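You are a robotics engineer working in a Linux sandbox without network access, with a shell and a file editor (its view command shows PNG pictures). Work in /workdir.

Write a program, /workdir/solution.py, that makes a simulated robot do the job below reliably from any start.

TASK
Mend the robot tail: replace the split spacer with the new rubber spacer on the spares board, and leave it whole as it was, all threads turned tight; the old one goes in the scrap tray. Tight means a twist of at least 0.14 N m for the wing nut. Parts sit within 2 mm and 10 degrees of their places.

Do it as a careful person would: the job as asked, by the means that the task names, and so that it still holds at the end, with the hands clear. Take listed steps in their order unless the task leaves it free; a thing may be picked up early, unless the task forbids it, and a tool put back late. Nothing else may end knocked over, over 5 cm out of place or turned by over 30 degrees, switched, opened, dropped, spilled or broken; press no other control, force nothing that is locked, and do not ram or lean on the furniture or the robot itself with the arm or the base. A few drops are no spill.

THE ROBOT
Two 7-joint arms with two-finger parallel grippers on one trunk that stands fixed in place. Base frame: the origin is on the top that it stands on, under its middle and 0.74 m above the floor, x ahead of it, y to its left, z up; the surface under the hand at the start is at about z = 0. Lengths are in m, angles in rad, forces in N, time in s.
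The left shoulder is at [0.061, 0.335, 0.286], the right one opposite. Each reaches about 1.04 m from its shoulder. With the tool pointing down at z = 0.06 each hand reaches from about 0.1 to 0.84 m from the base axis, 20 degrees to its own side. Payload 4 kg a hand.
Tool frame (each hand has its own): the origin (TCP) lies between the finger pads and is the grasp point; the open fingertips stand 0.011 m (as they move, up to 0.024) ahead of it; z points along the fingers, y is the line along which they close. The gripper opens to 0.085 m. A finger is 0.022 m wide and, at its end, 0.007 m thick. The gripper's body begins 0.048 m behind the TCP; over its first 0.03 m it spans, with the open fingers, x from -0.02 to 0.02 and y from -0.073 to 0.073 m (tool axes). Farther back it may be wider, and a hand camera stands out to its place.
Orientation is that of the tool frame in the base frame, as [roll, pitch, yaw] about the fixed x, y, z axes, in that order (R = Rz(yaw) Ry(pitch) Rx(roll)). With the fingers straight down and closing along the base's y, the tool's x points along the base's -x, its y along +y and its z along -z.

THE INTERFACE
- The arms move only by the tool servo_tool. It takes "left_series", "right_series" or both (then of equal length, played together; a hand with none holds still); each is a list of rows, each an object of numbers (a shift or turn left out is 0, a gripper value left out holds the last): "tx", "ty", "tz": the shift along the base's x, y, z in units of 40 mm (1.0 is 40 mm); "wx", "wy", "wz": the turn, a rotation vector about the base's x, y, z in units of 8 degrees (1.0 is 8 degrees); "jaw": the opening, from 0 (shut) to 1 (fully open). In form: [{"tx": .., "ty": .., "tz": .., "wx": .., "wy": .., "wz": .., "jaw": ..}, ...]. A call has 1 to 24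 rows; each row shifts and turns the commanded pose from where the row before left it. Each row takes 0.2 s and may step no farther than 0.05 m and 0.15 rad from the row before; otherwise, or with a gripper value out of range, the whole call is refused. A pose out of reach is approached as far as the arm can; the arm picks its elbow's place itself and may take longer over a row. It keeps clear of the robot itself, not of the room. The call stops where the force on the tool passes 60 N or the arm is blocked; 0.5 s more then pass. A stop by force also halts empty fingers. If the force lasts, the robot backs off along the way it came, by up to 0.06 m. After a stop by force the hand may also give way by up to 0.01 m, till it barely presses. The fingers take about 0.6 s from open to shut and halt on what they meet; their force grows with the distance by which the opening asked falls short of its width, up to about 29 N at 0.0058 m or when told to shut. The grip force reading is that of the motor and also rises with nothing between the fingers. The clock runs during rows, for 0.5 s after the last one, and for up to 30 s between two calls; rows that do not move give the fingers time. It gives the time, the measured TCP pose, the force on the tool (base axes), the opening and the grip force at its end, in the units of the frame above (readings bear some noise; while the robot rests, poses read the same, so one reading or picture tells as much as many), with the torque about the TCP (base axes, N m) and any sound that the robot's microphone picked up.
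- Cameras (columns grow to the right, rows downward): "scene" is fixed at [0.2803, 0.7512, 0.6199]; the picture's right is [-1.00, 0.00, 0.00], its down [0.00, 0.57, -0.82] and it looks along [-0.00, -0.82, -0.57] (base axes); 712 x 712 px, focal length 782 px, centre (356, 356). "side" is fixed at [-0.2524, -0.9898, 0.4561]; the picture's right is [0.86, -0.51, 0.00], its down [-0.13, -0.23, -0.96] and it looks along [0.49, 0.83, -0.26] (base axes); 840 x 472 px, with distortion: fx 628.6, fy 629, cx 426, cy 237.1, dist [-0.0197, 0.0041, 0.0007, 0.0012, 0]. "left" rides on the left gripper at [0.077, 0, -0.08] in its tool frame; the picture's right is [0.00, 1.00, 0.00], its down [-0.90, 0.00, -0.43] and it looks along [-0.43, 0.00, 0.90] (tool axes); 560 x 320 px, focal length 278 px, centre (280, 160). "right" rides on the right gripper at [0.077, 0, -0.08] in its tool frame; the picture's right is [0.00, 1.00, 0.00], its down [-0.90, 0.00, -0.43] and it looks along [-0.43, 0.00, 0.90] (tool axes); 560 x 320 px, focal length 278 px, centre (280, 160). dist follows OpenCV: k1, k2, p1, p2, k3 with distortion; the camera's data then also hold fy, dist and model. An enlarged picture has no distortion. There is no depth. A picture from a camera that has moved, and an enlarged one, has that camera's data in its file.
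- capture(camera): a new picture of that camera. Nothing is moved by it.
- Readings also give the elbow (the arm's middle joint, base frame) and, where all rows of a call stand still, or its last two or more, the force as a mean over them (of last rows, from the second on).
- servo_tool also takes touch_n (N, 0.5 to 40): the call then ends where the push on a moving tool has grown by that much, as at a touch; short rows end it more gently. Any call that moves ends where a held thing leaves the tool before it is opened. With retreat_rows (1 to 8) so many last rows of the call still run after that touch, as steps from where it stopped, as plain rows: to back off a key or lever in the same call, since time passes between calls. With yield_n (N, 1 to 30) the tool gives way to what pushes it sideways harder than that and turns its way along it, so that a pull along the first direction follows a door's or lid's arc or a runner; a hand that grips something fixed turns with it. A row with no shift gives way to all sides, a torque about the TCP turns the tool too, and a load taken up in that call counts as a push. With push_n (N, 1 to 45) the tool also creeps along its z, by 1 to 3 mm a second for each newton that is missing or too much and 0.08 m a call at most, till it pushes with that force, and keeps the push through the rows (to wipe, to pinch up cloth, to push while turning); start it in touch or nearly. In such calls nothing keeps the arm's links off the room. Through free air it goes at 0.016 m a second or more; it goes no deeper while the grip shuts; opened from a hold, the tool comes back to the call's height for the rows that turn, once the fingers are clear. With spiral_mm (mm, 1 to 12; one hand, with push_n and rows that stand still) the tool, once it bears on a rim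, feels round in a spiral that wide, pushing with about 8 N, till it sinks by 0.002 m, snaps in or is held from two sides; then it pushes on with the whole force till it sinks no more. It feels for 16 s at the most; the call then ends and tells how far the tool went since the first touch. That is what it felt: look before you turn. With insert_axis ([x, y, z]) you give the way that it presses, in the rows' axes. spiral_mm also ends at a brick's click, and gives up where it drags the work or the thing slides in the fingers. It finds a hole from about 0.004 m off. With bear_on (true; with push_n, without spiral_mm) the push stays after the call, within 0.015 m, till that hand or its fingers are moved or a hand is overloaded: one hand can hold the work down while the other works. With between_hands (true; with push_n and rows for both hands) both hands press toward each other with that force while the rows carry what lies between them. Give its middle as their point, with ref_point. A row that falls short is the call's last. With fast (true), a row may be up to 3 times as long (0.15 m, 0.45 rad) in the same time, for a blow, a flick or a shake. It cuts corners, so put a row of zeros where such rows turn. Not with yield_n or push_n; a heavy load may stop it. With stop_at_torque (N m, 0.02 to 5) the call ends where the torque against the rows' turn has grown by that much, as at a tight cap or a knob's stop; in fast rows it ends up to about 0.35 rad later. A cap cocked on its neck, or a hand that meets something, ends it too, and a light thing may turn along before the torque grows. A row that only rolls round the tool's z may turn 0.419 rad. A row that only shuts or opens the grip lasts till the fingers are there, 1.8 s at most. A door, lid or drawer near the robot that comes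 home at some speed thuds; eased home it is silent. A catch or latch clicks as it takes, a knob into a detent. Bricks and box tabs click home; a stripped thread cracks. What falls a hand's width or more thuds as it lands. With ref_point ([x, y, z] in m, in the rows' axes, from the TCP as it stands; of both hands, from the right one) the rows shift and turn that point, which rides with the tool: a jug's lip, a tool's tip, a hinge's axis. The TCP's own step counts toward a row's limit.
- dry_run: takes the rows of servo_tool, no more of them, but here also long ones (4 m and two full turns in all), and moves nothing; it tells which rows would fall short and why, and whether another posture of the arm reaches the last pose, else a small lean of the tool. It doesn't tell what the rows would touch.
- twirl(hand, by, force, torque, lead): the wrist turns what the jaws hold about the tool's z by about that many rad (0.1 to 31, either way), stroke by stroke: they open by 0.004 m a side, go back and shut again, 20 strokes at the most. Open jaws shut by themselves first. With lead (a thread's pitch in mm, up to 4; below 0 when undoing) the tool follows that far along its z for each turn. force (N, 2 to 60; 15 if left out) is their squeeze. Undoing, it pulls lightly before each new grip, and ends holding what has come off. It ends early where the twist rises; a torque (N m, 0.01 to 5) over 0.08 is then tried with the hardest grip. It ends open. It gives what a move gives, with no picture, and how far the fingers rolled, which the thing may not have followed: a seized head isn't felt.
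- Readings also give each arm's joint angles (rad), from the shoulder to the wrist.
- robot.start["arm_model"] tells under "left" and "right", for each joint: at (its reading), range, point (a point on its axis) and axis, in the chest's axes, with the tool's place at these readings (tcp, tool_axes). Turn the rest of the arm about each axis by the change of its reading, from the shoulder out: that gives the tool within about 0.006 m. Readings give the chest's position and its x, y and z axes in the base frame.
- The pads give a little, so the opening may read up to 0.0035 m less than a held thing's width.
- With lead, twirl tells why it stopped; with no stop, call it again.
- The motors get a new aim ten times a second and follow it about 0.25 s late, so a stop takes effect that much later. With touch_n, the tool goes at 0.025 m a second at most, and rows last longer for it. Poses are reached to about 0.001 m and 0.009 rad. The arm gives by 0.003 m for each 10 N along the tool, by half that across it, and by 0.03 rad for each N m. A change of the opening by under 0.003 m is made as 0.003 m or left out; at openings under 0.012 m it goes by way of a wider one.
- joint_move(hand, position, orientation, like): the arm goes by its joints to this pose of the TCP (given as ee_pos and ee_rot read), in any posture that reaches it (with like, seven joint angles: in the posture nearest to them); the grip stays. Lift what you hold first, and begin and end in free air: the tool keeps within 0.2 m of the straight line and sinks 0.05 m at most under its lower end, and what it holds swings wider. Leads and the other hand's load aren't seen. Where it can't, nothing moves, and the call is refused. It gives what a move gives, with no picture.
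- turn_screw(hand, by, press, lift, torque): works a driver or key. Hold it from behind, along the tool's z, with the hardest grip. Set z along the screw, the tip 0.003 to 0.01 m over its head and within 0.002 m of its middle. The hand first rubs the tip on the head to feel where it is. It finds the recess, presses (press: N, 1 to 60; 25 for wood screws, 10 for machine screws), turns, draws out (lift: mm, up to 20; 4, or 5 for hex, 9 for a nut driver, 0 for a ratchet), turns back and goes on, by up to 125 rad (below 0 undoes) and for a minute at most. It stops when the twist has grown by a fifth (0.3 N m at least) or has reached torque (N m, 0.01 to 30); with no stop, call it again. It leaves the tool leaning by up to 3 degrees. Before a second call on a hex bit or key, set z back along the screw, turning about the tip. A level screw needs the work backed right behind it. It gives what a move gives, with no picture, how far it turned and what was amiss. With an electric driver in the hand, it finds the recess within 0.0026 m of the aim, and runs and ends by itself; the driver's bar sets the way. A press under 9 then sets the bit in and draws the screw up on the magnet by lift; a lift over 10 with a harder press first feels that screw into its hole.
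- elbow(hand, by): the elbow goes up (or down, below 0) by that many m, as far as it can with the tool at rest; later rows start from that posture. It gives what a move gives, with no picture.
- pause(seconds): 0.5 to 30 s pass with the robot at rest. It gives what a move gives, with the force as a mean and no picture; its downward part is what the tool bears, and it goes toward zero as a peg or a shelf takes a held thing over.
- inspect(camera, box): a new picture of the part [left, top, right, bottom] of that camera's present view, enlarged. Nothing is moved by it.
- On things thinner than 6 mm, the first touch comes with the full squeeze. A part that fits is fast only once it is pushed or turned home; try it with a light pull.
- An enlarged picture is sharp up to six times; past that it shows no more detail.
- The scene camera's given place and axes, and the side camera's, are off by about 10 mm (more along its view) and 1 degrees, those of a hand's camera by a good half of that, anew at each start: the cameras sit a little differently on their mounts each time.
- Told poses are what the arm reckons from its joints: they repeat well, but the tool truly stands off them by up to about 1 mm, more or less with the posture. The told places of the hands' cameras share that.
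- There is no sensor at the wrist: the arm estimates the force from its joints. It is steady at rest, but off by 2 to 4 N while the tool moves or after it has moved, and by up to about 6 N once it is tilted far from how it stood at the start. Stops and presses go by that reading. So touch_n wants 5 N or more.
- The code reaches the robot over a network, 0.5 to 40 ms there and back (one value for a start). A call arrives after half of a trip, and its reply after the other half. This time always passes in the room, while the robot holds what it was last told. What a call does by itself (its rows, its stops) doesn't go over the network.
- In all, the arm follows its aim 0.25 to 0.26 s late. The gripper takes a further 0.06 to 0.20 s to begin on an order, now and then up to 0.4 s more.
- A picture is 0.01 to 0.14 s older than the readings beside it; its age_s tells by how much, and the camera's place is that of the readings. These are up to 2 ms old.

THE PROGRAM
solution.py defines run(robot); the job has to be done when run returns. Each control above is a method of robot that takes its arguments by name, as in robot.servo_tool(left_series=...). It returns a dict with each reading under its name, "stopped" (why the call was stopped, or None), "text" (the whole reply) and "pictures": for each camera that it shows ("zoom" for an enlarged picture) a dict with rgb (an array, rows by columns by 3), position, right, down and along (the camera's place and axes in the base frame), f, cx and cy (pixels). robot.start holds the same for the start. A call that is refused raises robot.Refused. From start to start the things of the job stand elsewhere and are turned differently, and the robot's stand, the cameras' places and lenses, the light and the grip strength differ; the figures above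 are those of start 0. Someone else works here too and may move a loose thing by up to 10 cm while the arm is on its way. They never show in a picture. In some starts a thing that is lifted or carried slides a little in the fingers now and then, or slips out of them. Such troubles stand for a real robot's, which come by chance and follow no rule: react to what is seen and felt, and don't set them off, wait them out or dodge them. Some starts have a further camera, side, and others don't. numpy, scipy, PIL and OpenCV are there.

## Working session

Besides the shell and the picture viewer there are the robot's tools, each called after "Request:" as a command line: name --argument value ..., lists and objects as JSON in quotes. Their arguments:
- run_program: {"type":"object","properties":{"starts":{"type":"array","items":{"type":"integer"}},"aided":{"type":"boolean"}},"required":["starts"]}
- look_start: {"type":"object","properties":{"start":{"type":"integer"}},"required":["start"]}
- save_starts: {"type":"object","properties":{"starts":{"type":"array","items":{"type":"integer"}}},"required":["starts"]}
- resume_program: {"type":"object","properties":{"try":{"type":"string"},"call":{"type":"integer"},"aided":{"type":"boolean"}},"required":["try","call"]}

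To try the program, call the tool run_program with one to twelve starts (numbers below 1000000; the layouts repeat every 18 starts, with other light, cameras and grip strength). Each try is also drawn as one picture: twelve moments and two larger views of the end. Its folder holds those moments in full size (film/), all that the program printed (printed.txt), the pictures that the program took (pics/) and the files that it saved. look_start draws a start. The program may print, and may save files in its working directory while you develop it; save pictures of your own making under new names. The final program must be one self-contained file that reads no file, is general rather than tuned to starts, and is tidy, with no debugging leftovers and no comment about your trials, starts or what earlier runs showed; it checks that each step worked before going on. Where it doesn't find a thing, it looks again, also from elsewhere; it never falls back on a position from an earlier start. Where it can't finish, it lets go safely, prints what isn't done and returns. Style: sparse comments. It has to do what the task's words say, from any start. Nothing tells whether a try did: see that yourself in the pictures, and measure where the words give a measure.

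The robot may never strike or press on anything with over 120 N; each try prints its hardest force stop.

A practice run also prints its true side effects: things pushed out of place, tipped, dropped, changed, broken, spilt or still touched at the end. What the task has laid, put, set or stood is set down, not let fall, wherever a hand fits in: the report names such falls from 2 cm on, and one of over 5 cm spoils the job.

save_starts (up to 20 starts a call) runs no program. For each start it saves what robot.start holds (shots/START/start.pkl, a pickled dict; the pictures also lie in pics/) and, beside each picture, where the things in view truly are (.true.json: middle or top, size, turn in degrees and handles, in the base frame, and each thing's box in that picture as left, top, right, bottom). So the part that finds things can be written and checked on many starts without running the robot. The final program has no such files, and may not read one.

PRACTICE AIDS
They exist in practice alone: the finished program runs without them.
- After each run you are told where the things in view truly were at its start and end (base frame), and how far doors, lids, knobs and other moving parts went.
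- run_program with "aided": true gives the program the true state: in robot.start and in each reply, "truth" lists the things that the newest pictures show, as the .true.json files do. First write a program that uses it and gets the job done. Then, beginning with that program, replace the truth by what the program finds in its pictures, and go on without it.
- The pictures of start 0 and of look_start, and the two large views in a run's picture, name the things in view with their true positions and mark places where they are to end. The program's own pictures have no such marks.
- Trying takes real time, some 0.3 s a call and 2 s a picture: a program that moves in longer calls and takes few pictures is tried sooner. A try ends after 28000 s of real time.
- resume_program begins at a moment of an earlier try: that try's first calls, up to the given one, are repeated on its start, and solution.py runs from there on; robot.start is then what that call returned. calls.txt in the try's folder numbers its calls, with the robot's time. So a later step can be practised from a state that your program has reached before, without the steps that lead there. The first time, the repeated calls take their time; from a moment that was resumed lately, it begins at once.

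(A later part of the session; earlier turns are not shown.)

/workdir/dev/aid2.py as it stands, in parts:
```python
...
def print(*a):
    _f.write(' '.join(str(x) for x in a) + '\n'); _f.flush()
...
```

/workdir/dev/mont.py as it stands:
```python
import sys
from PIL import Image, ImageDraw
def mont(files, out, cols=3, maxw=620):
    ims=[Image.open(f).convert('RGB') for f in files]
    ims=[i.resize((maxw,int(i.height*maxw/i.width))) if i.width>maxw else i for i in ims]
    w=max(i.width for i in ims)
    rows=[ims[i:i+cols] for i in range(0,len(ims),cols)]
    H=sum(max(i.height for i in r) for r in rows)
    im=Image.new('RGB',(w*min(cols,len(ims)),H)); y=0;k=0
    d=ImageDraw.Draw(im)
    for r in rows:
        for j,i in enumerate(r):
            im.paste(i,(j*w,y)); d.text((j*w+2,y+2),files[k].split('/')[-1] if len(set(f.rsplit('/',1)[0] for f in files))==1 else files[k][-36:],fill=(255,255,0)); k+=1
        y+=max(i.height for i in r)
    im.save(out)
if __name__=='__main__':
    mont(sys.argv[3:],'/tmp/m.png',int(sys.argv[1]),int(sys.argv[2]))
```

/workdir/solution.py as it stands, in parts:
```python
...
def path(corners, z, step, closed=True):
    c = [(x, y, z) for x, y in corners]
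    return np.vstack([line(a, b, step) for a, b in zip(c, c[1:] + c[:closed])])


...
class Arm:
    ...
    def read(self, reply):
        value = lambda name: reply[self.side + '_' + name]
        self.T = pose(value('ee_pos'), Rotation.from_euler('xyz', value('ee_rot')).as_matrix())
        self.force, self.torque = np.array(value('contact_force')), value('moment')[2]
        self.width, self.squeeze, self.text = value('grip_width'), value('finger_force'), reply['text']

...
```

Request:
run_program --starts '[6024,6025,6026,6027,6028,6029,6030,6031,6032,6033,6034,6035]' --aided false

```text
start 6024: the program ran to its end; ended at 925 s after 621 calls; force stops 0; side effects: none; picture: runs/033_start6024/film.png
truly, at the start (base frame, m): tail stand middle [0.276, 0.035, 0.088], turned -127.0 degrees; tail segment middle [0.272, 0.03, 0.036], turned -127.0 degrees; rubber spacer middle [0.276, 0.035, 0.049], turned -127.0 degrees; tail segment middle [0.272, 0.03, 0.062], turned -127.0 degrees; rubber spacer middle [0.276, 0.035, 0.075], turned -127.0 degrees; tail segment middle [0.272, 0.03, 0.088], turned -127.0 degrees; rubber spacer middle [0.3, 0.294, 0.013], turned -78.0 degrees; tail segment middle [0.272, 0.03, 0.113], turned -127.0 degrees; rubber spacer middle [0.276, 0.035, 0.126], turned -127.0 degrees; tail segment middle [0.272, 0.029, 0.139], turned -127.0 degrees; wing nut middle [0.276, 0.035, 0.157], turned -127.0 degrees; tail tip middle [0.276, 0.035, 0.184], turned -127.0 degrees; split spacer middle [0.276, 0.035, 0.101], turned -127.0 degrees; scrap tray top [0.346, -0.18, 0.004], turned -56.0 degrees; tail leaflet middle [0.481, 0.132, 0.133], turned -90.0 degrees; spares board middle [0.265, 0.279, 0.004], turned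 -112.0 degrees
truly, at the end (base frame, m): tail stand middle [0.277, 0.035, 0.088], turned -128.0 degrees; tail segment middle [0.272, 0.029, 0.036], turned -128.0 degrees; rubber spacer middle [0.276, 0.034, 0.049], turned -128.0 degrees; tail segment middle [0.272, 0.029, 0.062], turned -128.0 degrees; rubber spacer middle [0.276, 0.034, 0.075], turned -128.0 degrees; tail segment middle [0.272, 0.029, 0.088], turned -128.0 degrees; rubber spacer middle [0.277, 0.035, 0.101], turned -56.0 degrees; tail segment middle [0.273, 0.029, 0.114], turned -128.0 degrees; rubber spacer middle [0.276, 0.034, 0.127], turned -114.0 degrees; tail segment middle [0.273, 0.029, 0.14], turned -128.0 degrees; wing nut middle [0.277, 0.035, 0.155], turned -126.0 degrees; tail tip middle [0.277, 0.034, 0.183], turned -114.0 degrees; split spacer middle [0.346, -0.18, 0.009], turned 155.0 degrees; scrap tray top [0.346, -0.18, 0.004], turned -56.0 degrees; tail leaflet middle [0.481, 0.132, 0.133], turned -90.0 degrees; scrap tray middle [0.346, -0.18, 0.015], turned -56.0 degrees

start 6025: the program ran to its end; ended at 926 s after 635 calls; force stops 0; side effects: none; picture: runs/033_start6025/film.png
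truly, at the start (base frame, m): tail stand middle [0.263, -0.058, 0.088], turned -125.0 degrees; tail segment middle [0.259, -0.063, 0.036], turned -125.0 degrees; rubber spacer middle [0.263, -0.058, 0.049], turned -125.0 degrees; tail segment middle [0.259, -0.063, 0.062], turned -125.0 degrees; rubber spacer middle [0.263, -0.058, 0.075], turned -125.0 degrees; tail segment middle [0.259, -0.063, 0.088], turned -125.0 degrees; rubber spacer middle [0.214, 0.171, 0.013], turned -17.0 degrees; tail segment middle [0.259, -0.063, 0.113], turned -125.0 degrees; rubber spacer middle [0.263, -0.058, 0.126], turned -125.0 degrees; tail segment middle [0.259, -0.064, 0.139], turned -125.0 degrees; wing nut middle [0.263, -0.058, 0.157], turned -125.0 degrees; tail tip middle [0.263, -0.058, 0.184], turned -125.0 degrees; split spacer middle [0.263, -0.058, 0.101], turned -125.0 degrees; scrap tray top [0.211, -0.225, 0.004], turned -105.0 degrees; tail leaflet middle [0.481, 0.012, 0.133], turned -89.0 degrees; scrap tray middle [0.211, -0.225, 0.015], turned -105.0 degrees
truly, at the end (base frame, m): tail stand middle [0.264, -0.057, 0.088], turned -129.0 degrees; tail segment middle [0.26, -0.063, 0.036], turned -129.0 degrees; rubber spacer middle [0.264, -0.057, 0.049], turned -129.0 degrees; tail segment middle [0.26, -0.063, 0.062], turned -129.0 degrees; rubber spacer middle [0.264, -0.058, 0.075], turned -129.0 degrees; tail segment middle [0.26, -0.063, 0.088], turned -129.0 degrees; rubber spacer middle [0.264, -0.058, 0.101], turned -24.0 degrees; tail segment middle [0.26, -0.062, 0.114], turned -129.0 degrees; rubber spacer middle [0.264, -0.058, 0.127], turned -68.0 degrees; tail segment middle [0.26, -0.063, 0.14], turned -129.0 degrees; wing nut middle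 [0.264, -0.057, 0.155], turned 120.0 degrees; tail tip middle [0.264, -0.058, 0.183], turned -131.0 degrees; split spacer middle [0.212, -0.225, 0.009], turned -90.0 degrees; scrap tray top [0.211, -0.225, 0.004], turned -105.0 degrees; tail leaflet middle [0.481, 0.012, 0.133], turned -89.0 degrees; scrap tray middle [0.211, -0.225, 0.015], turned -105.0 degrees

start 6026: the program ran to its end; ended at 959 s after 625 calls; force stops 0; side effects: none; picture: runs/033_start6026/film.png
truly, at the start (base frame, m): tail stand middle [0.354, 0.007, 0.088], turned -152.0 degrees; tail segment middle [0.349, 0.004, 0.036], turned -152.0 degrees; rubber spacer middle [0.354, 0.007, 0.049], turned -152.0 degrees; tail segment middle [0.349, 0.004, 0.062], turned -152.0 degrees; rubber spacer middle [0.354, 0.007, 0.075], turned -152.0 degrees; tail segment middle [0.349, 0.004, 0.088], turned -152.0 degrees; rubber spacer middle [0.315, 0.329, 0.011], turned 52.0 degrees; tail segment middle [0.349, 0.004, 0.113], turned -152.0 degrees; rubber spacer middle [0.354, 0.007, 0.126], turned -152.0 degrees; tail segment middle [0.349, 0.004, 0.139], turned -152.0 degrees; wing nut middle [0.354, 0.007, 0.157], turned -152.0 degrees; tail tip middle [0.354, 0.007, 0.184], turned -152.0 degrees; split spacer middle [0.354, 0.007, 0.101], turned -152.0 degrees; tail leaflet middle [0.565, -0.02, 0.133], turned -93.0 degrees; spares board middle [0.35, 0.27, 0.004], turned -106.0 degrees; scrap tray middle [0.323, -0.197, 0.015], turned -69.0 degrees
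truly, at the end (base frame, m): tail stand middle [0.354, 0.007, 0.088], turned -158.0 degrees; tail segment middle [0.349, 0.004, 0.036], turned -158.0 degrees; rubber spacer middle [0.355, 0.007, 0.049], turned -158.0 degrees; tail segment middle [0.349, 0.004, 0.062], turned -158.0 degrees; rubber spacer middle [0.355, 0.007, 0.075], turned -158.0 degrees; tail segment middle [0.349, 0.004, 0.088], turned -158.0 degrees; rubber spacer middle [0.354, 0.006, 0.101], turned 15.0 degrees; tail segment middle [0.349, 0.004, 0.114], turned -158.0 degrees; rubber spacer middle [0.355, 0.006, 0.127], turned 172.0 degrees; tail segment middle [0.348, 0.004, 0.14], turned -158.0 degrees; wing nut middle [0.354, 0.007, 0.155], turned -150.0 degrees; tail tip middle [0.354, 0.007, 0.183], turned -144.0 degrees; split spacer middle [0.322, -0.198, 0.009], turned 97.0 degrees; scrap tray top [0.323, -0.197, 0.004], turned -69.0 degrees; tail leaflet middle [0.565, -0.02, 0.133], turned -93.0 degrees; scrap tray middle [0.323, -0.197, 0.015], turned -69.0 degrees

start 6027: the program ran to its end; ended at 951 s after 634 calls; force stops 0; side effects: none; picture: runs/033_start6027/film.png
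truly, at the start (base frame, m): tail stand middle [0.417, -0.102, 0.088], turned -148.0 degrees; tail segment middle [0.412, -0.106, 0.036], turned -148.0 degrees; rubber spacer middle [0.417, -0.102, 0.049], turned -148.0 degrees; tail segment middle [0.412, -0.106, 0.062], turned -148.0 degrees; rubber spacer middle [0.417, -0.102, 0.075], turned -148.0 degrees; tail segment middle [0.412, -0.106, 0.088], turned -148.0 degrees; rubber spacer middle [0.414, 0.175, 0.01], turned 161.0 degrees; tail segment middle [0.412, -0.106, 0.113], turned -148.0 degrees; rubber spacer middle [0.417, -0.102, 0.126], turned -148.0 degrees; tail segment middle [0.412, -0.106, 0.139], turned -148.0 degrees; wing nut middle [0.417, -0.102, 0.157], turned -148.0 degrees; tail tip middle [0.417, -0.102, 0.184], turned -148.0 degrees; split spacer middle [0.417, -0.102, 0.101], turned -148.0 degrees; scrap tray top [0.422, -0.298, 0.004], turned -122.0 degrees; tail leaflet middle [0.611, 0.001, 0.133], turned -90.0 degrees; scrap tray middle [0.422, -0.298, 0.015], turned -122.0 degrees
truly, at the end (base frame, m): tail stand middle [0.416, -0.106, 0.088], turned -153.0 degrees; tail segment middle [0.41, -0.108, 0.036], turned -153.0 degrees; rubber spacer middle [0.416, -0.106, 0.049], turned -153.0 degrees; tail segment middle [0.41, -0.108, 0.062], turned -153.0 degrees; rubber spacer middle [0.416, -0.106, 0.075], turned -153.0 degrees; tail segment middle [0.41, -0.109, 0.088], turned -153.0 degrees; rubber spacer middle [0.416, -0.106, 0.101], turned 172.0 degrees; tail segment middle [0.411, -0.109, 0.114], turned -154.0 degrees; rubber spacer middle [0.416, -0.106, 0.127], turned 132.0 degrees; tail segment middle [0.411, -0.109, 0.14], turned -154.0 degrees; wing nut middle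 [0.416, -0.106, 0.155], turned -141.0 degrees; tail tip middle [0.416, -0.106, 0.183], turned -139.0 degrees; split spacer middle [0.422, -0.3, 0.009], turned -107.0 degrees; scrap tray top [0.422, -0.299, 0.004], turned -122.0 degrees; tail leaflet middle [0.611, 0.001, 0.133], turned -90.0 degrees; scrap tray middle [0.422, -0.299, 0.015], turned -122.0 degrees

start 6028: the program ran to its end; ended at 901 s after 620 calls; force stops 0; side effects: none; picture: runs/033_start6028/film.png
truly, at the start (base frame, m): tail stand middle [0.283, -0.094, 0.088], turned -74.0 degrees; tail segment middle [0.284, -0.1, 0.036], turned -74.0 degrees; rubber spacer middle [0.283, -0.094, 0.049], turned -74.0 degrees; tail segment middle [0.284, -0.1, 0.062], turned -74.0 degrees; rubber spacer middle [0.283, -0.094, 0.075], turned -74.0 degrees; tail segment middle [0.284, -0.1, 0.088], turned -74.0 degrees; rubber spacer middle [0.227, 0.181, 0.013], turned 173.0 degrees; tail segment middle [0.284, -0.1, 0.113], turned -74.0 degrees; rubber spacer middle [0.283, -0.094, 0.126], turned -74.0 degrees; tail segment middle [0.285, -0.101, 0.139], turned -74.0 degrees; wing nut middle [0.283, -0.094, 0.157], turned -74.0 degrees; tail tip middle [0.283, -0.094, 0.184], turned -74.0 degrees; split spacer middle [0.283, -0.094, 0.101], turned -74.0 degrees; scrap tray top [0.273, -0.315, 0.004], turned -124.0 degrees; tail leaflet middle [0.483, -0.078, 0.133], turned -91.0 degrees; scrap tray middle [0.273, -0.315, 0.015], turned -124.0 degrees
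truly, at the end (base frame, m): tail stand middle [0.283, -0.094, 0.088], turned -74.0 degrees; tail segment middle [0.284, -0.101, 0.036], turned -74.0 degrees; rubber spacer middle [0.282, -0.094, 0.049], turned -74.0 degrees; tail segment middle [0.284, -0.101, 0.062], turned -74.0 degrees; rubber spacer middle [0.282, -0.094, 0.075], turned -74.0 degrees; tail segment middle [0.284, -0.101, 0.088], turned -74.0 degrees; rubber spacer middle [0.283, -0.095, 0.101], turned 144.0 degrees; tail segment middle [0.285, -0.101, 0.114], turned -75.0 degrees; rubber spacer middle [0.283, -0.095, 0.127], turned -105.0 degrees; tail segment middle [0.284, -0.101, 0.14], turned -75.0 degrees; wing nut middle [0.283, -0.094, 0.155], turned 123.0 degrees; tail tip middle [0.283, -0.094, 0.183], turned -46.0 degrees; split spacer middle [0.273, -0.315, 0.009], turned -65.0 degrees; scrap tray top [0.273, -0.315, 0.004], turned -124.0 degrees; tail leaflet middle [0.483, -0.078, 0.133], turned -91.0 degrees; scrap tray middle [0.273, -0.315, 0.015], turned -124.0 degrees

start 6029: the program ran to its end; ended at 901 s after 605 calls; force stops 0; side effects: none; picture: runs/033_start6029/film.png
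truly, at the start (base frame, m): tail stand middle [0.333, 0.057, 0.088], turned -71.0 degrees; tail segment middle [0.335, 0.051, 0.036], turned -71.0 degrees; rubber spacer middle [0.333, 0.057, 0.049], turned -71.0 degrees; tail segment middle [0.335, 0.051, 0.062], turned -71.0 degrees; rubber spacer middle [0.333, 0.057, 0.075], turned -71.0 degrees; tail segment middle [0.335, 0.051, 0.088], turned -71.0 degrees; rubber spacer middle [0.39, 0.317, 0.013], turned -120.0 degrees; tail segment middle [0.335, 0.051, 0.113], turned -71.0 degrees; rubber spacer middle [0.333, 0.057, 0.126], turned -71.0 degrees; tail segment middle [0.335, 0.051, 0.139], turned -71.0 degrees; wing nut middle [0.333, 0.057, 0.157], turned -71.0 degrees; tail tip middle [0.333, 0.057, 0.184], turned -71.0 degrees; split spacer middle [0.333, 0.057, 0.101], turned -71.0 degrees; scrap tray top [0.3, -0.151, 0.004], turned -91.0 degrees; scrap tray middle [0.3, -0.151, 0.015], turned -91.0 degrees; tail leaflet middle [0.585, 0.03, 0.133], turned -90.0 degrees
truly, at the end (base frame, m): tail stand middle [0.333, 0.057, 0.088], turned -71.0 degrees; tail segment middle [0.335, 0.051, 0.036], turned -71.0 degrees; rubber spacer middle [0.333, 0.057, 0.049], turned -71.0 degrees; tail segment middle [0.335, 0.051, 0.062], turned -71.0 degrees; rubber spacer middle [0.333, 0.057, 0.075], turned -71.0 degrees; tail segment middle [0.335, 0.05, 0.088], turned -71.0 degrees; rubber spacer middle [0.333, 0.057, 0.101], turned -175.0 degrees; tail segment middle [0.335, 0.051, 0.114], turned -71.0 degrees; rubber spacer middle [0.333, 0.056, 0.127], turned -101.0 degrees; tail segment middle [0.336, 0.051, 0.14], turned -72.0 degrees; wing nut middle [0.333, 0.057, 0.155], turned 142.0 degrees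; tail tip middle [0.333, 0.057, 0.183], turned -54.0 degrees; split spacer middle [0.3, -0.15, 0.009], turned -31.0 degrees; scrap tray top [0.3, -0.151, 0.004], turned -91.0 degrees; tail leaflet middle [0.585, 0.03, 0.133], turned -90.0 degrees; scrap tray middle [0.3, -0.151, 0.015], turned -91.0 degrees

start 6030: the program ran to its end; ended at 930 s after 625 calls; force stops 0; side effects: none; picture: runs/033_start6030/film.png
truly, at the start (base frame, m): tail stand middle [0.342, -0.006, 0.088], turned -72.0 degrees; tail segment middle [0.345, -0.012, 0.036], turned -72.0 degrees; rubber spacer middle [0.342, -0.006, 0.049], turned -72.0 degrees; tail segment middle [0.345, -0.012, 0.062], turned -72.0 degrees; rubber spacer middle [0.342, -0.006, 0.075], turned -72.0 degrees; tail segment middle [0.345, -0.012, 0.088], turned -72.0 degrees; rubber spacer middle [0.309, 0.318, 0.011], turned 131.0 degrees; tail segment middle [0.345, -0.012, 0.113], turned -72.0 degrees; rubber spacer middle [0.342, -0.006, 0.126], turned -72.0 degrees; tail segment middle [0.345, -0.012, 0.139], turned -72.0 degrees; wing nut middle [0.342, -0.006, 0.157], turned -72.0 degrees; tail tip middle [0.342, -0.006, 0.184], turned -72.0 degrees; split spacer middle [0.342, -0.006, 0.101], turned -72.0 degrees; scrap tray top [0.34, -0.218, 0.004], turned -103.0 degrees; tail leaflet middle [0.545, 0.079, 0.133], turned -86.0 degrees; spares board middle [0.36, 0.278, 0.004], turned -95.0 degrees
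truly, at the end (base frame, m): tail stand middle [0.34, -0.006, 0.088], turned -82.0 degrees; tail segment middle [0.341, -0.012, 0.036], turned -82.0 degrees; rubber spacer middle [0.34, -0.006, 0.049], turned -82.0 degrees; tail segment middle [0.341, -0.012, 0.062], turned -82.0 degrees; rubber spacer middle [0.341, -0.006, 0.075], turned -82.0 degrees; tail segment middle [0.342, -0.012, 0.088], turned -82.0 degrees; rubber spacer middle [0.34, -0.006, 0.101], turned 19.0 degrees; tail segment middle [0.341, -0.013, 0.114], turned -82.0 degrees; rubber spacer middle [0.34, -0.006, 0.127], turned -97.0 degrees; tail segment middle [0.341, -0.013, 0.14], turned -82.0 degrees; wing nut middle [0.34, -0.006, 0.155], turned 113.0 degrees; tail tip middle [0.34, -0.006, 0.183], turned -53.0 degrees; split spacer middle [0.341, -0.219, 0.009], turned -42.0 degrees; scrap tray top [0.34, -0.218, 0.004], turned -103.0 degrees; tail leaflet middle [0.545, 0.079, 0.133], turned -86.0 degrees; scrap tray middle [0.34, -0.218, 0.015], turned -103.0 degrees

start 6031: the program ran to its end; ended at 1041 s after 716 calls; force stops 0; side effects: none; picture: runs/033_start6031/film.png
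truly, at the start (base frame, m): tail stand middle [0.211, -0.051, 0.088], turned -71.0 degrees; tail segment middle [0.213, -0.057, 0.036], turned -71.0 degrees; rubber spacer middle [0.211, -0.051, 0.049], turned -71.0 degrees; tail segment middle [0.213, -0.057, 0.062], turned -71.0 degrees; rubber spacer middle [0.211, -0.051, 0.075], turned -71.0 degrees; tail segment middle [0.213, -0.057, 0.088], turned -71.0 degrees; rubber spacer middle [0.213, 0.305, 0.013], turned -55.0 degrees; tail segment middle [0.213, -0.057, 0.113], turned -71.0 degrees; rubber spacer middle [0.211, -0.051, 0.126], turned -71.0 degrees; tail segment middle [0.213, -0.058, 0.139], turned -71.0 degrees; wing nut middle [0.211, -0.051, 0.157], turned -71.0 degrees; tail tip middle [0.211, -0.051, 0.184], turned -71.0 degrees; split spacer middle [0.211, -0.051, 0.101], turned -71.0 degrees; tail leaflet middle [0.451, 0.009, 0.133], turned -85.0 degrees; scrap tray middle [0.234, -0.218, 0.015], turned -70.0 degrees; spares board middle [0.237, 0.303, 0.004], turned -64.0 degrees
truly, at the end (base frame, m): tail stand middle [0.209, -0.053, 0.088], turned -77.0 degrees; tail segment middle [0.211, -0.059, 0.036], turned -77.0 degrees; rubber spacer middle [0.21, -0.053, 0.049], turned -77.0 degrees; tail segment middle [0.211, -0.059, 0.062], turned -77.0 degrees; rubber spacer middle [0.21, -0.053, 0.075], turned -77.0 degrees; tail segment middle [0.211, -0.059, 0.088], turned -77.0 degrees; rubber spacer middle [0.21, -0.053, 0.101], turned 42.0 degrees; tail segment middle [0.21, -0.06, 0.114], turned -77.0 degrees; rubber spacer middle [0.209, -0.053, 0.127], turned -95.0 degrees; tail segment middle [0.211, -0.06, 0.14], turned -77.0 degrees; wing nut middle [0.209, -0.053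, 0.155], turned 105.0 degrees; tail tip middle [0.209, -0.053, 0.183], turned -64.0 degrees; split spacer middle [0.233, -0.218, 0.009], turned 20.0 degrees; scrap tray top [0.234, -0.218, 0.004], turned -70.0 degrees; tail leaflet middle [0.451, 0.009, 0.133], turned -85.0 degrees; scrap tray middle [0.234, -0.218, 0.015], turned -70.0 degrees

start 6032: the program ran to its end; ended at 998 s after 672 calls; force stops 0; side effects: none; picture: runs/033_start6032/film.png
truly, at the start (base frame, m): tail stand middle [0.174, -0.026, 0.088], turned -115.0 degrees; tail segment middle [0.171, -0.032, 0.036], turned -115.0 degrees; rubber spacer middle [0.174, -0.026, 0.049], turned -115.0 degrees; tail segment middle [0.171, -0.032, 0.062], turned -115.0 degrees; rubber spacer middle [0.174, -0.026, 0.075], turned -115.0 degrees; tail segment middle [0.171, -0.032, 0.088], turned -115.0 degrees; rubber spacer middle [0.214, 0.223, 0.013], turned 104.0 degrees; tail segment middle [0.171, -0.032, 0.113], turned -115.0 degrees; rubber spacer middle [0.174, -0.026, 0.126], turned -115.0 degrees; tail segment middle [0.172, -0.032, 0.139], turned -115.0 degrees; wing nut middle [0.174, -0.026, 0.157], turned -115.0 degrees; tail tip middle [0.174, -0.026, 0.184], turned -115.0 degrees; split spacer middle [0.174, -0.026, 0.101], turned -115.0 degrees; tail leaflet middle [0.442, 0.02, 0.133], turned -96.0 degrees; scrap tray middle [0.239, -0.222, 0.015], turned -104.0 degrees; spares board middle [0.188, 0.191, 0.004], turned -82.0 degrees
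truly, at the end (base frame, m): tail stand middle [0.175, -0.026, 0.088], turned -122.0 degrees; tail segment middle [0.172, -0.031, 0.036], turned -122.0 degrees; rubber spacer middle [0.176, -0.025, 0.049], turned -122.0 degrees; tail segment middle [0.172, -0.031, 0.062], turned -122.0 degrees; rubber spacer middle [0.176, -0.025, 0.075], turned -122.0 degrees; tail segment middle [0.172, -0.031, 0.088], turned -122.0 degrees; rubber spacer middle [0.175, -0.026, 0.101], turned 27.0 degrees; tail segment middle [0.172, -0.031, 0.114], turned -122.0 degrees; rubber spacer middle [0.175, -0.025, 0.127], turned -167.0 degrees; tail segment middle [0.172, -0.031, 0.14], turned -123.0 degrees; wing nut middle [0.175, -0.026, 0.155], turned -128.0 degrees; tail tip middle [0.175, -0.026, 0.183], turned -138.0 degrees; split spacer middle [0.239, -0.221, 0.009], turned -59.0 degrees; tail leaflet middle [0.442, 0.02, 0.133], turned -96.0 degrees; scrap tray middle [0.239, -0.222, 0.015], turned -104.0 degrees; spares board middle [0.188, 0.191, 0.004], turned -82.0 degrees

start 6033: the program ran to its end; ended at 943 s after 642 calls; force stops 0; side effects: none; picture: runs/033_start6033/film.png
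truly, at the start (base frame, m): tail stand middle [0.213, -0.012, 0.088], turned -54.0 degrees; tail segment middle [0.217, -0.018, 0.036], turned -54.0 degrees; rubber spacer middle [0.213, -0.012, 0.049], turned -54.0 degrees; tail segment middle [0.217, -0.018, 0.062], turned -54.0 degrees; rubber spacer middle [0.213, -0.012, 0.075], turned -54.0 degrees; tail segment middle [0.217, -0.018, 0.088], turned -54.0 degrees; rubber spacer middle [0.254, 0.266, 0.01], turned -6.0 degrees; tail segment middle [0.217, -0.018, 0.113], turned -54.0 degrees; rubber spacer middle [0.213, -0.012, 0.126], turned -54.0 degrees; tail segment middle [0.217, -0.018, 0.139], turned -54.0 degrees; wing nut middle [0.213, -0.012, 0.157], turned -54.0 degrees; tail tip middle [0.213, -0.012, 0.184], turned -54.0 degrees; split spacer middle [0.213, -0.012, 0.101], turned -54.0 degrees; tail leaflet middle [0.501, 0.092, 0.133], turned -96.0 degrees; scrap tray middle [0.253, -0.201, 0.015], turned -108.0 degrees; spares board middle [0.297, 0.31, 0.004], turned -61.0 degrees
truly, at the end (base frame, m): tail stand middle [0.214, -0.012, 0.088], turned -58.0 degrees; tail segment middle [0.217, -0.017, 0.036], turned -58.0 degrees; rubber spacer middle [0.214, -0.011, 0.049], turned -58.0 degrees; tail segment middle [0.217, -0.017, 0.062], turned -58.0 degrees; rubber spacer middle [0.214, -0.011, 0.075], turned -58.0 degrees; tail segment middle [0.217, -0.017, 0.088], turned -58.0 degrees; rubber spacer middle [0.214, -0.011, 0.101], turned -45.0 degrees; tail segment middle [0.217, -0.017, 0.114], turned -59.0 degrees; rubber spacer middle [0.214, -0.011, 0.127], turned -74.0 degrees; tail segment middle [0.218, -0.017, 0.14], turned -59.0 degrees; wing nut middle [0.214, -0.012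, 0.155], turned 122.0 degrees; tail tip middle [0.214, -0.012, 0.183], turned -74.0 degrees; split spacer middle [0.253, -0.2, 0.009], turned -3.0 degrees; scrap tray middle [0.253, -0.201, 0.015], turned -108.0 degrees; tail leaflet middle [0.501, 0.092, 0.133], turned -96.0 degrees

start 6034: the program ran to its end; ended at 915 s after 629 calls; force stops 0; side effects: none; picture: runs/033_start6034/film.png
truly, at the start (base frame, m): tail stand middle [0.205, -0.075, 0.088], turned 180.0 degrees; tail segment middle [0.198, -0.075, 0.036], turned 180.0 degrees; rubber spacer middle [0.205, -0.075, 0.049], turned 180.0 degrees; tail segment middle [0.198, -0.075, 0.062], turned 180.0 degrees; rubber spacer middle [0.205, -0.075, 0.075], turned 180.0 degrees; tail segment middle [0.198, -0.075, 0.088], turned 180.0 degrees; rubber spacer middle [0.208, 0.138, 0.013], turned 30.0 degrees; tail segment middle [0.198, -0.075, 0.113], turned 180.0 degrees; rubber spacer middle [0.205, -0.075, 0.126], turned 180.0 degrees; tail segment middle [0.198, -0.075, 0.139], turned 180.0 degrees; wing nut middle [0.205, -0.075, 0.157], turned 180.0 degrees; tail tip middle [0.205, -0.075, 0.184], turned 180.0 degrees; split spacer middle [0.205, -0.075, 0.101], turned 180.0 degrees; scrap tray top [0.214, -0.354, 0.004], turned -114.0 degrees; tail leaflet middle [0.434, -0.121, 0.133], turned -93.0 degrees; scrap tray middle [0.214, -0.354, 0.015], turned -114.0 degrees
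truly, at the end (base frame, m): tail stand middle [0.204, -0.075, 0.088], turned 180.0 degrees; tail segment middle [0.198, -0.075, 0.036], turned 180.0 degrees; rubber spacer middle [0.204, -0.075, 0.049], turned 180.0 degrees; tail segment middle [0.198, -0.075, 0.062], turned 180.0 degrees; rubber spacer middle [0.204, -0.075, 0.075], turned 180.0 degrees; tail segment middle [0.198, -0.075, 0.088], turned 180.0 degrees; rubber spacer middle [0.204, -0.076, 0.101], turned 0.0 degrees; tail segment middle [0.198, -0.076, 0.114], turned 180.0 degrees; rubber spacer middle [0.204, -0.076, 0.127], turned 179.0 degrees; tail segment middle [0.197, -0.076, 0.14], turned 179.0 degrees; wing nut middle [0.204, -0.075, 0.155], turned -178.0 degrees; tail tip middle [0.204, -0.075, 0.183], turned 164.0 degrees; split spacer middle [0.214, -0.354, 0.009], turned 112.0 degrees; scrap tray top [0.214, -0.354, 0.004], turned -114.0 degrees; tail leaflet middle [0.434, -0.121, 0.133], turned -93.0 degrees; spares board middle [0.255, 0.163, 0.004], turned -84.0 degrees

start 6035: the program ran to its end; ended at 908 s after 620 calls; force stops 0; side effects: none; picture: runs/033_start6035/film.png
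truly, at the start (base frame, m): tail stand middle [0.27, -0.021, 0.088], turned -114.0 degrees; tail segment middle [0.267, -0.027, 0.036], turned -114.0 degrees; tail segment middle [0.267, -0.027, 0.062], turned -114.0 degrees; rubber spacer middle [0.27, -0.021, 0.075], turned -114.0 degrees; tail segment middle [0.267, -0.027, 0.088], turned -114.0 degrees; rubber spacer middle [0.337, 0.286, 0.013], turned 116.0 degrees; tail segment middle [0.267, -0.027, 0.113], turned -114.0 degrees; rubber spacer middle [0.27, -0.021, 0.126], turned -114.0 degrees; tail segment middle [0.268, -0.027, 0.139], turned -114.0 degrees; wing nut middle [0.27, -0.021, 0.157], turned -114.0 degrees; tail tip middle [0.27, -0.021, 0.184], turned -114.0 degrees; split spacer middle [0.27, -0.021, 0.101], turned -114.0 degrees; scrap tray top [0.27, -0.215, 0.004], turned -97.0 degrees; tail leaflet middle [0.494, -0.015, 0.133], turned -87.0 degrees; scrap tray middle [0.27, -0.215, 0.015], turned -97.0 degrees; spares board middle [0.297, 0.275, 0.004], turned -73.0 degrees
truly, at the end (base frame, m): tail stand middle [0.269, -0.022, 0.088], turned -116.0 degrees; tail segment middle [0.266, -0.027, 0.036], turned -116.0 degrees; tail segment middle [0.266, -0.027, 0.062], turned -116.0 degrees; rubber spacer middle [0.269, -0.021, 0.075], turned -116.0 degrees; tail segment middle [0.266, -0.027, 0.088], turned -116.0 degrees; rubber spacer middle [0.27, -0.022, 0.101], turned 89.0 degrees; tail segment middle [0.267, -0.028, 0.114], turned -116.0 degrees; rubber spacer middle [0.27, -0.022, 0.127], turned -56.0 degrees; tail segment middle [0.267, -0.028, 0.14], turned -117.0 degrees; wing nut middle [0.269, -0.022, 0.155], turned 121.0 degrees; tail tip middle [0.269, -0.022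, 0.183], turned -133.0 degrees; split spacer middle [0.27, -0.216, 0.009], turned -52.0 degrees; scrap tray top [0.27, -0.216, 0.004], turned -97.0 degrees; tail leaflet middle [0.494, -0.015, 0.133], turned -87.0 degrees; scrap tray middle [0.27, -0.216, 0.015], turned -97.0 degrees; spares board middle [0.296, 0.275, 0.004], turned -74.0 degrees
```

```bash
cd /workdir; cmp solution.py dev/final_033.py && cmp solution.py runs/033_start6024/solution.py && echo same; python3 - <<'E'
import glob,os
files=[]
for d in sorted(glob.glob('runs/033_start60*')):
    L=[l.split() for l in open(d+'/calls.txt')]
    looks=[l for l in L if l[3] in('inspect','capture')]
    pics=sorted([p for p in glob.glob(d+'/pics/*.png') if '/000_' not in p],key=lambda p:int(os.path.basename(p).split('_')[0]))
    P=[i for i,l in enumerate(L) if l[3]=='pause']
    print(d[-4:],'looks',len(looks),'captures',sum(l[3]=='capture' for l in L),'pauses',[L[i][1] for i in P],repr(open(d+'/printed.txt').read()[:80]))
    for i in P:
        k=[j for j,l in enumerate(looks) if float(l[1])>float(L[i][1])][0]
        print('    ',[(l[1],l[3][:5]) for l in L[i-6:i+1]])
        files+=pics[k-2:k+3]
open('/tmp/f.txt','w').write(' '.join(files))
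E
python3 dev/mont.py 5 2000 $(cat /tmp/f.txt)
```

```text
same
6024 looks 90 captures 8 pauses [] ''
6025 looks 90 captures 9 pauses ['490.2'] ''
     [('481.4', 'inspe'), ('482.4', 'servo'), ('485.4', 'servo'), ('486.3', 'servo'), ('487.6', 'servo'), ('488.7', 'servo'), ('490.2', 'pause')]
6026 looks 89 captures 8 pauses [] ''
6027 looks 93 captures 8 pauses [] ''
6028 looks 90 captures 8 pauses [] ''
6029 looks 93 captures 8 pauses [] ''
6030 looks 93 captures 8 pauses ['457.6'] ''
     [('444.6', 'servo'), ('445.9', 'servo'), ('446.8', 'servo'), ('452.1', 'servo'), ('453.6', 'servo'), ('456.1', 'servo'), ('457.6', 'pause')]
6031 looks 105 captures 10 pauses ['498.6'] ''
     [('490.0', 'inspe'), ('491.3', 'servo'), ('494.6', 'servo'), ('495.5', 'servo'), ('497.0', 'servo'), ('497.0', 'inspe'), ('498.6', 'pause')]
6032 looks 98 captures 10 pauses ['549.1'] ''
     [('539.8', 'inspe'), ('540.8', 'servo'), ('543.8', 'servo'), ('544.7', 'servo'), ('546.2', 'servo'), ('547.6', 'servo'), ('549.1', 'pause')]
6033 looks 96 captures 10 pauses ['466.9'] ''
     [('459.8', 'servo'), ('460.7', 'servo'), ('461.6', 'servo'), ('462.6', 'servo'), ('464.1', 'servo'), ('465.4', 'servo'), ('466.9', 'pause')]
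6034 looks 90 captures 8 pauses [] ''
6035 looks 90 captures 8 pauses [] ''
```

View /tmp/m.png

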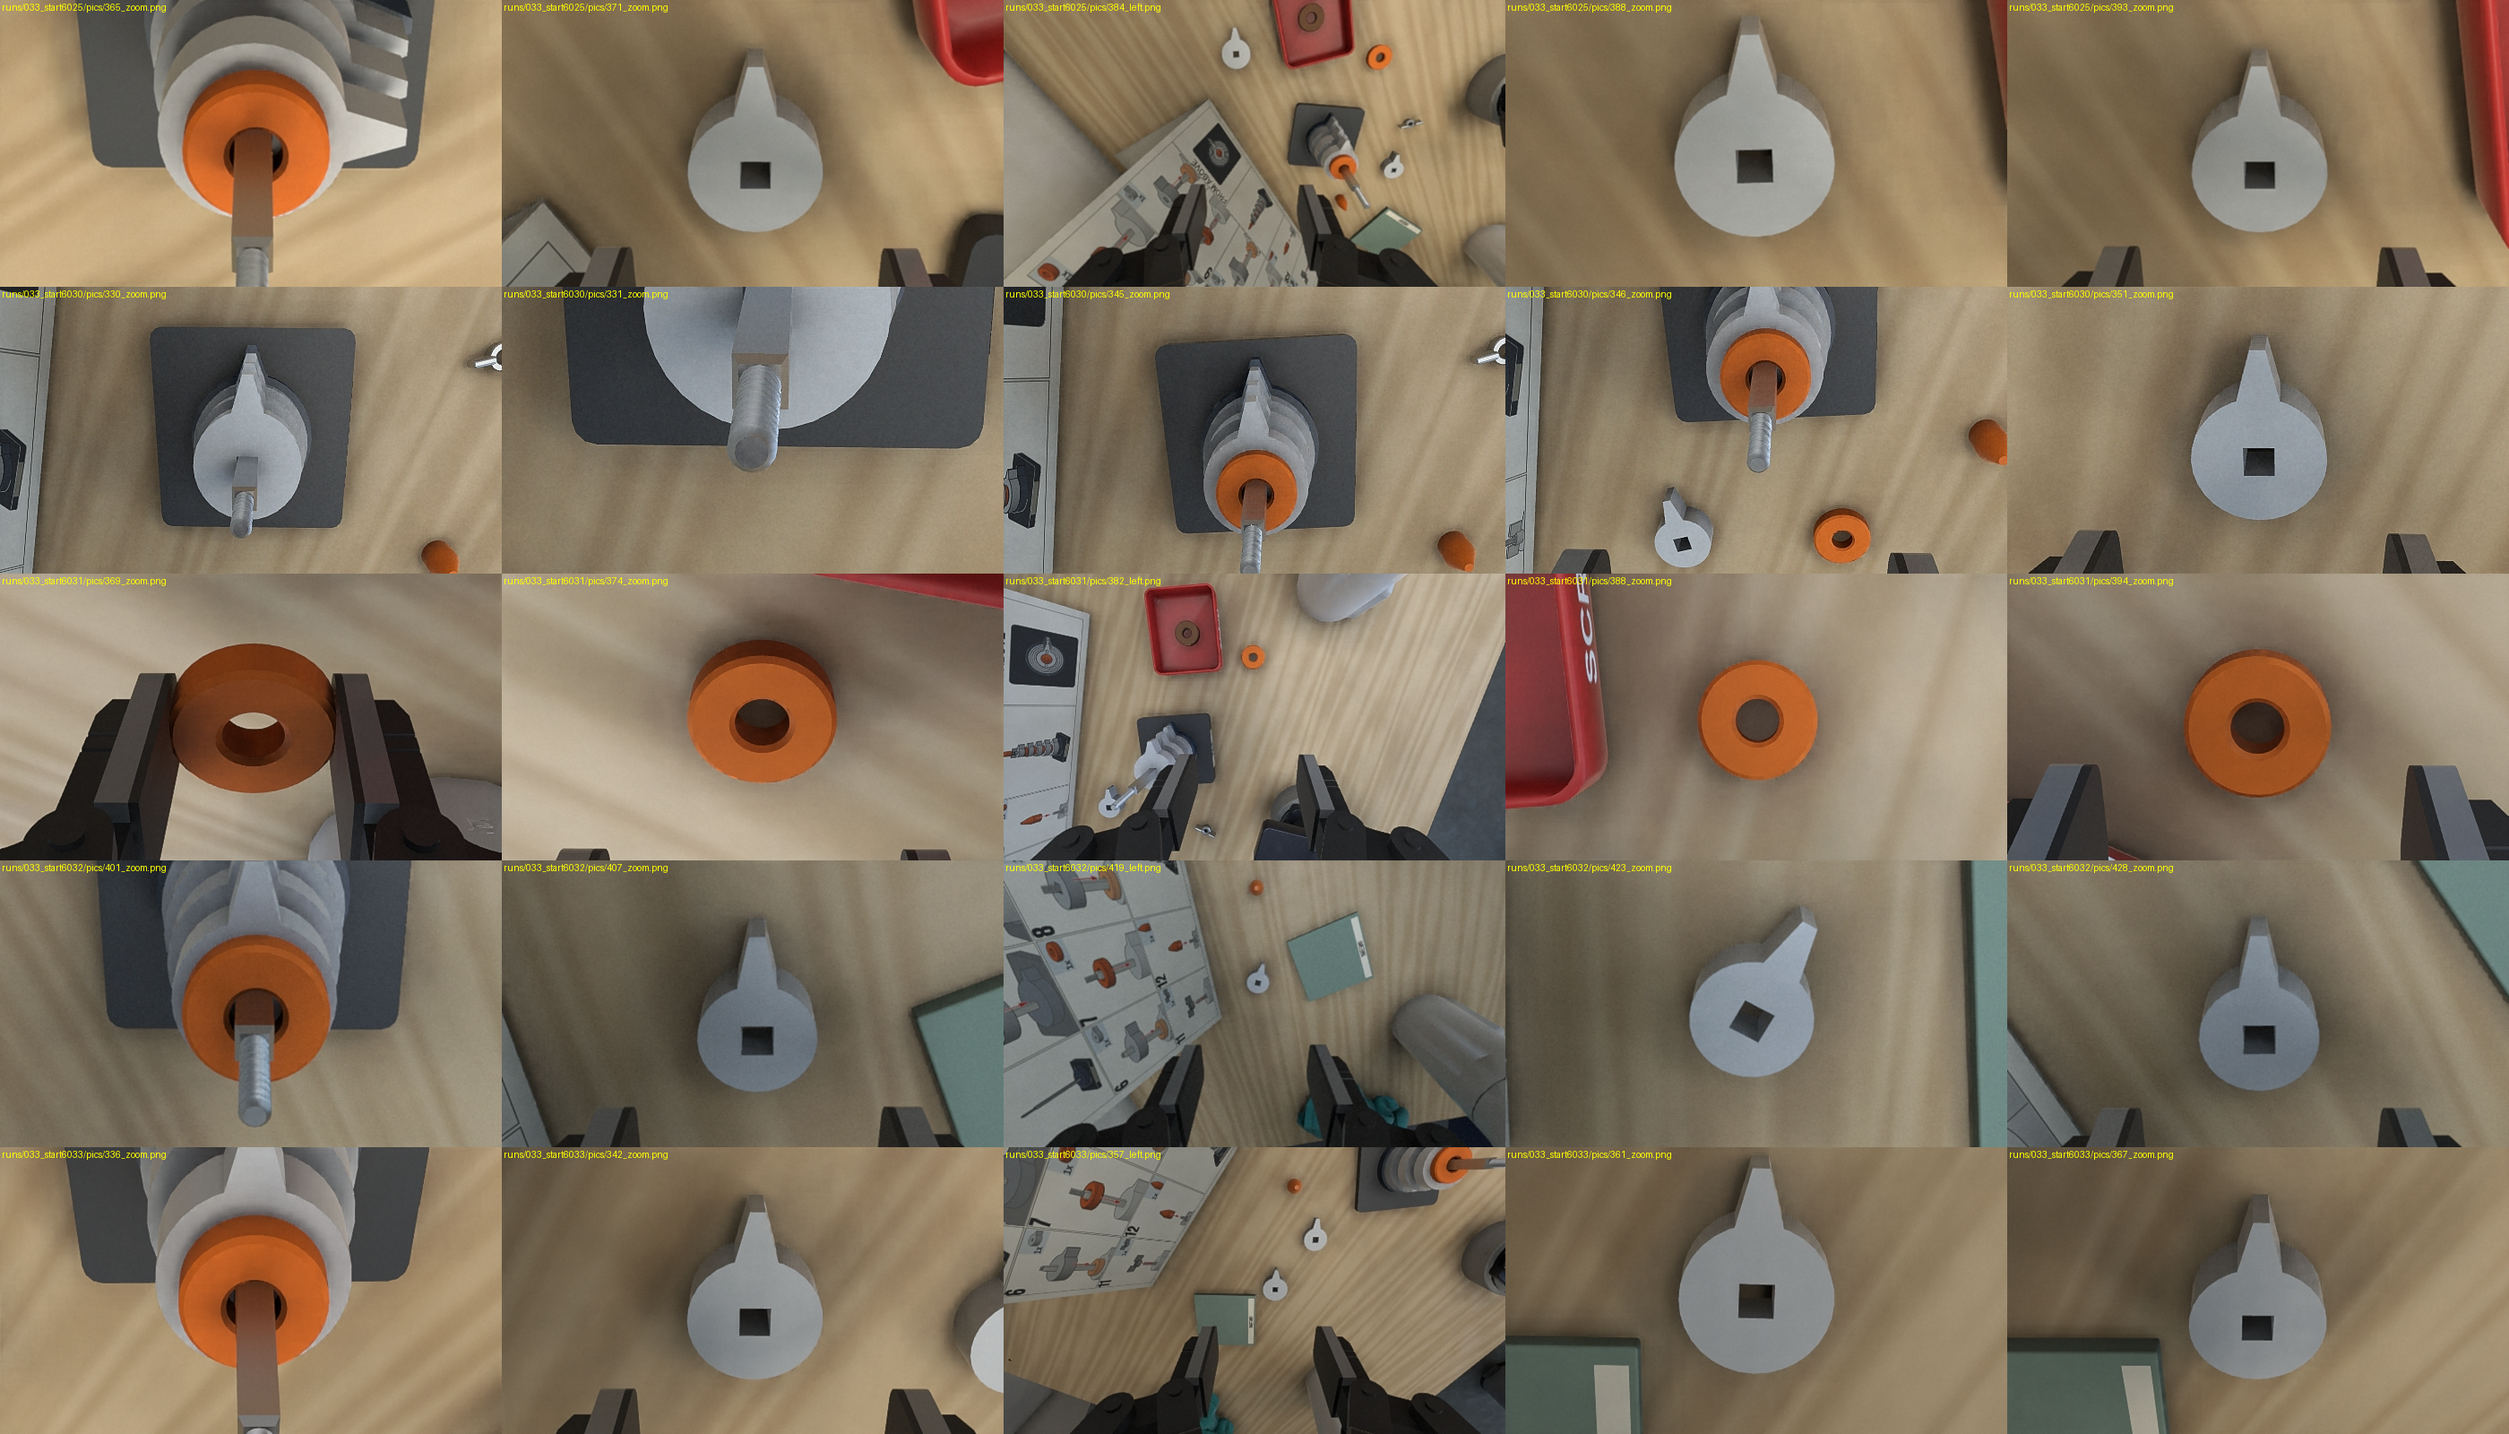

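View /workdir/runs/033_start6031/film.png

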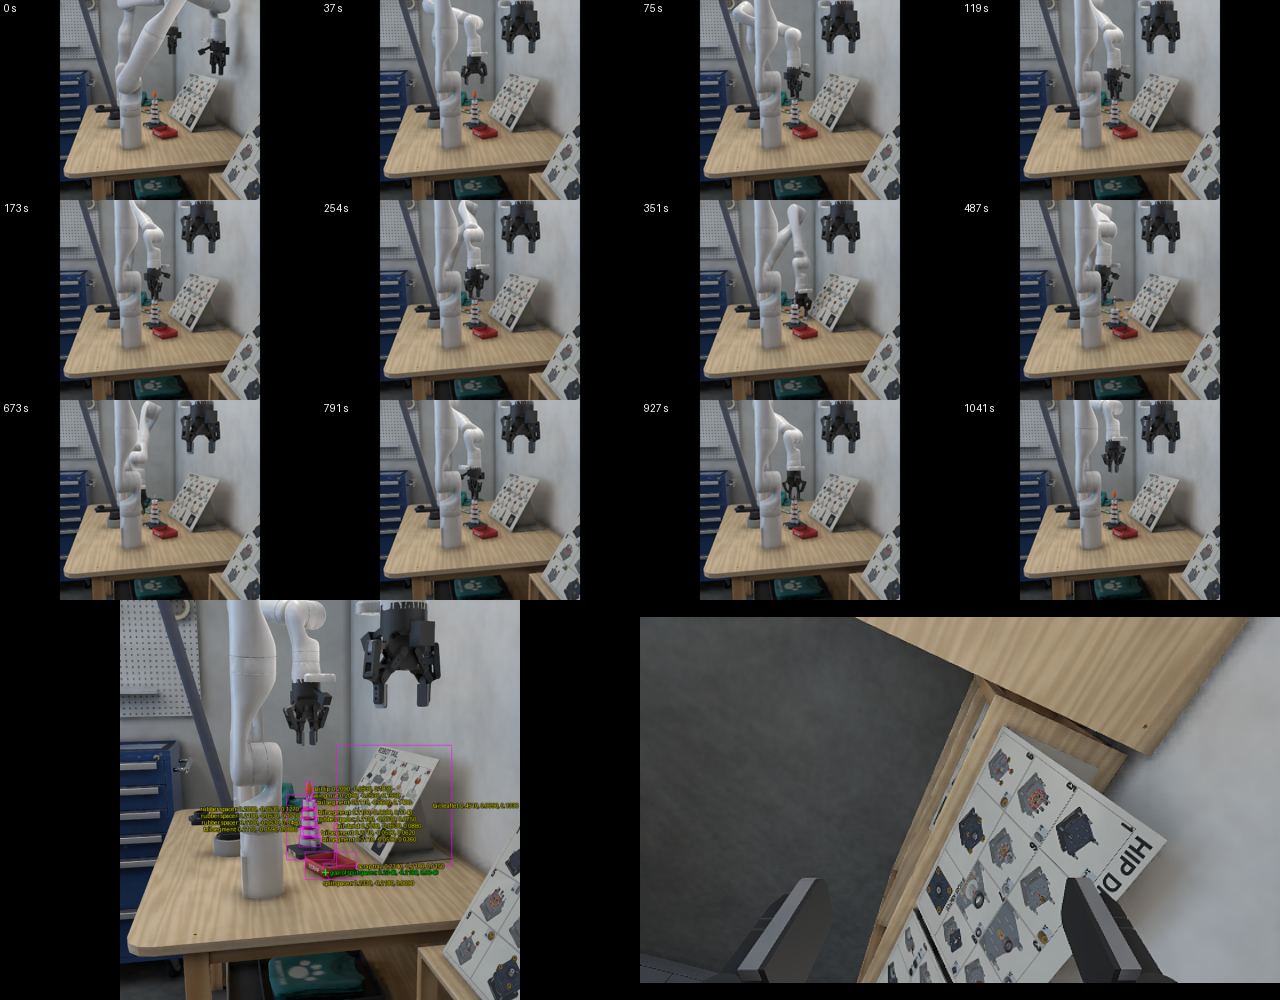

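```bash
cd /workdir; for s in 6025 6030 6032 6033; do grep -B3 pause runs/033_start$s/calls.txt | tr '\n' ';'; echo; done; cat > solution.py <<'E'
def run(robot):
    out=open('out.txt','w')
    out.write(robot.start['text']); out.write('\n----\n')
    robot.inspect(camera='left',box=[140,140,420,300])
    out.write(robot.pause(seconds=1)['text']); out.close()
E
```

```text
332 486.3 s servo_tool;333 487.6 s servo_tool;334 488.7 s servo_tool;335 490.2 s pause;
294 452.1 s servo_tool;295 453.6 s servo_tool;296 456.1 s servo_tool;297 457.6 s pause;
364 544.7 s servo_tool;365 546.2 s servo_tool;366 547.6 s servo_tool;367 549.1 s pause;
305 462.6 s servo_tool;306 464.1 s servo_tool;307 465.4 s servo_tool;308 466.9 s pause;
```

```bash
cd /workdir && ls && cat solution.py | head -50 && wc -l dev/final_033.py && cmp dev/final_033.py runs/033_start6024/solution.py && echo same
```

```text
dev
pics
runs
shots
solution.py
start0
def run(robot):
    out=open('out.txt','w')
    out.write(robot.start['text']); out.write('\n----\n')
    robot.inspect(camera='left',box=[140,140,420,300])
    out.write(robot.pause(seconds=1)['text']); out.close()
1621 dev/final_033.py
same
```

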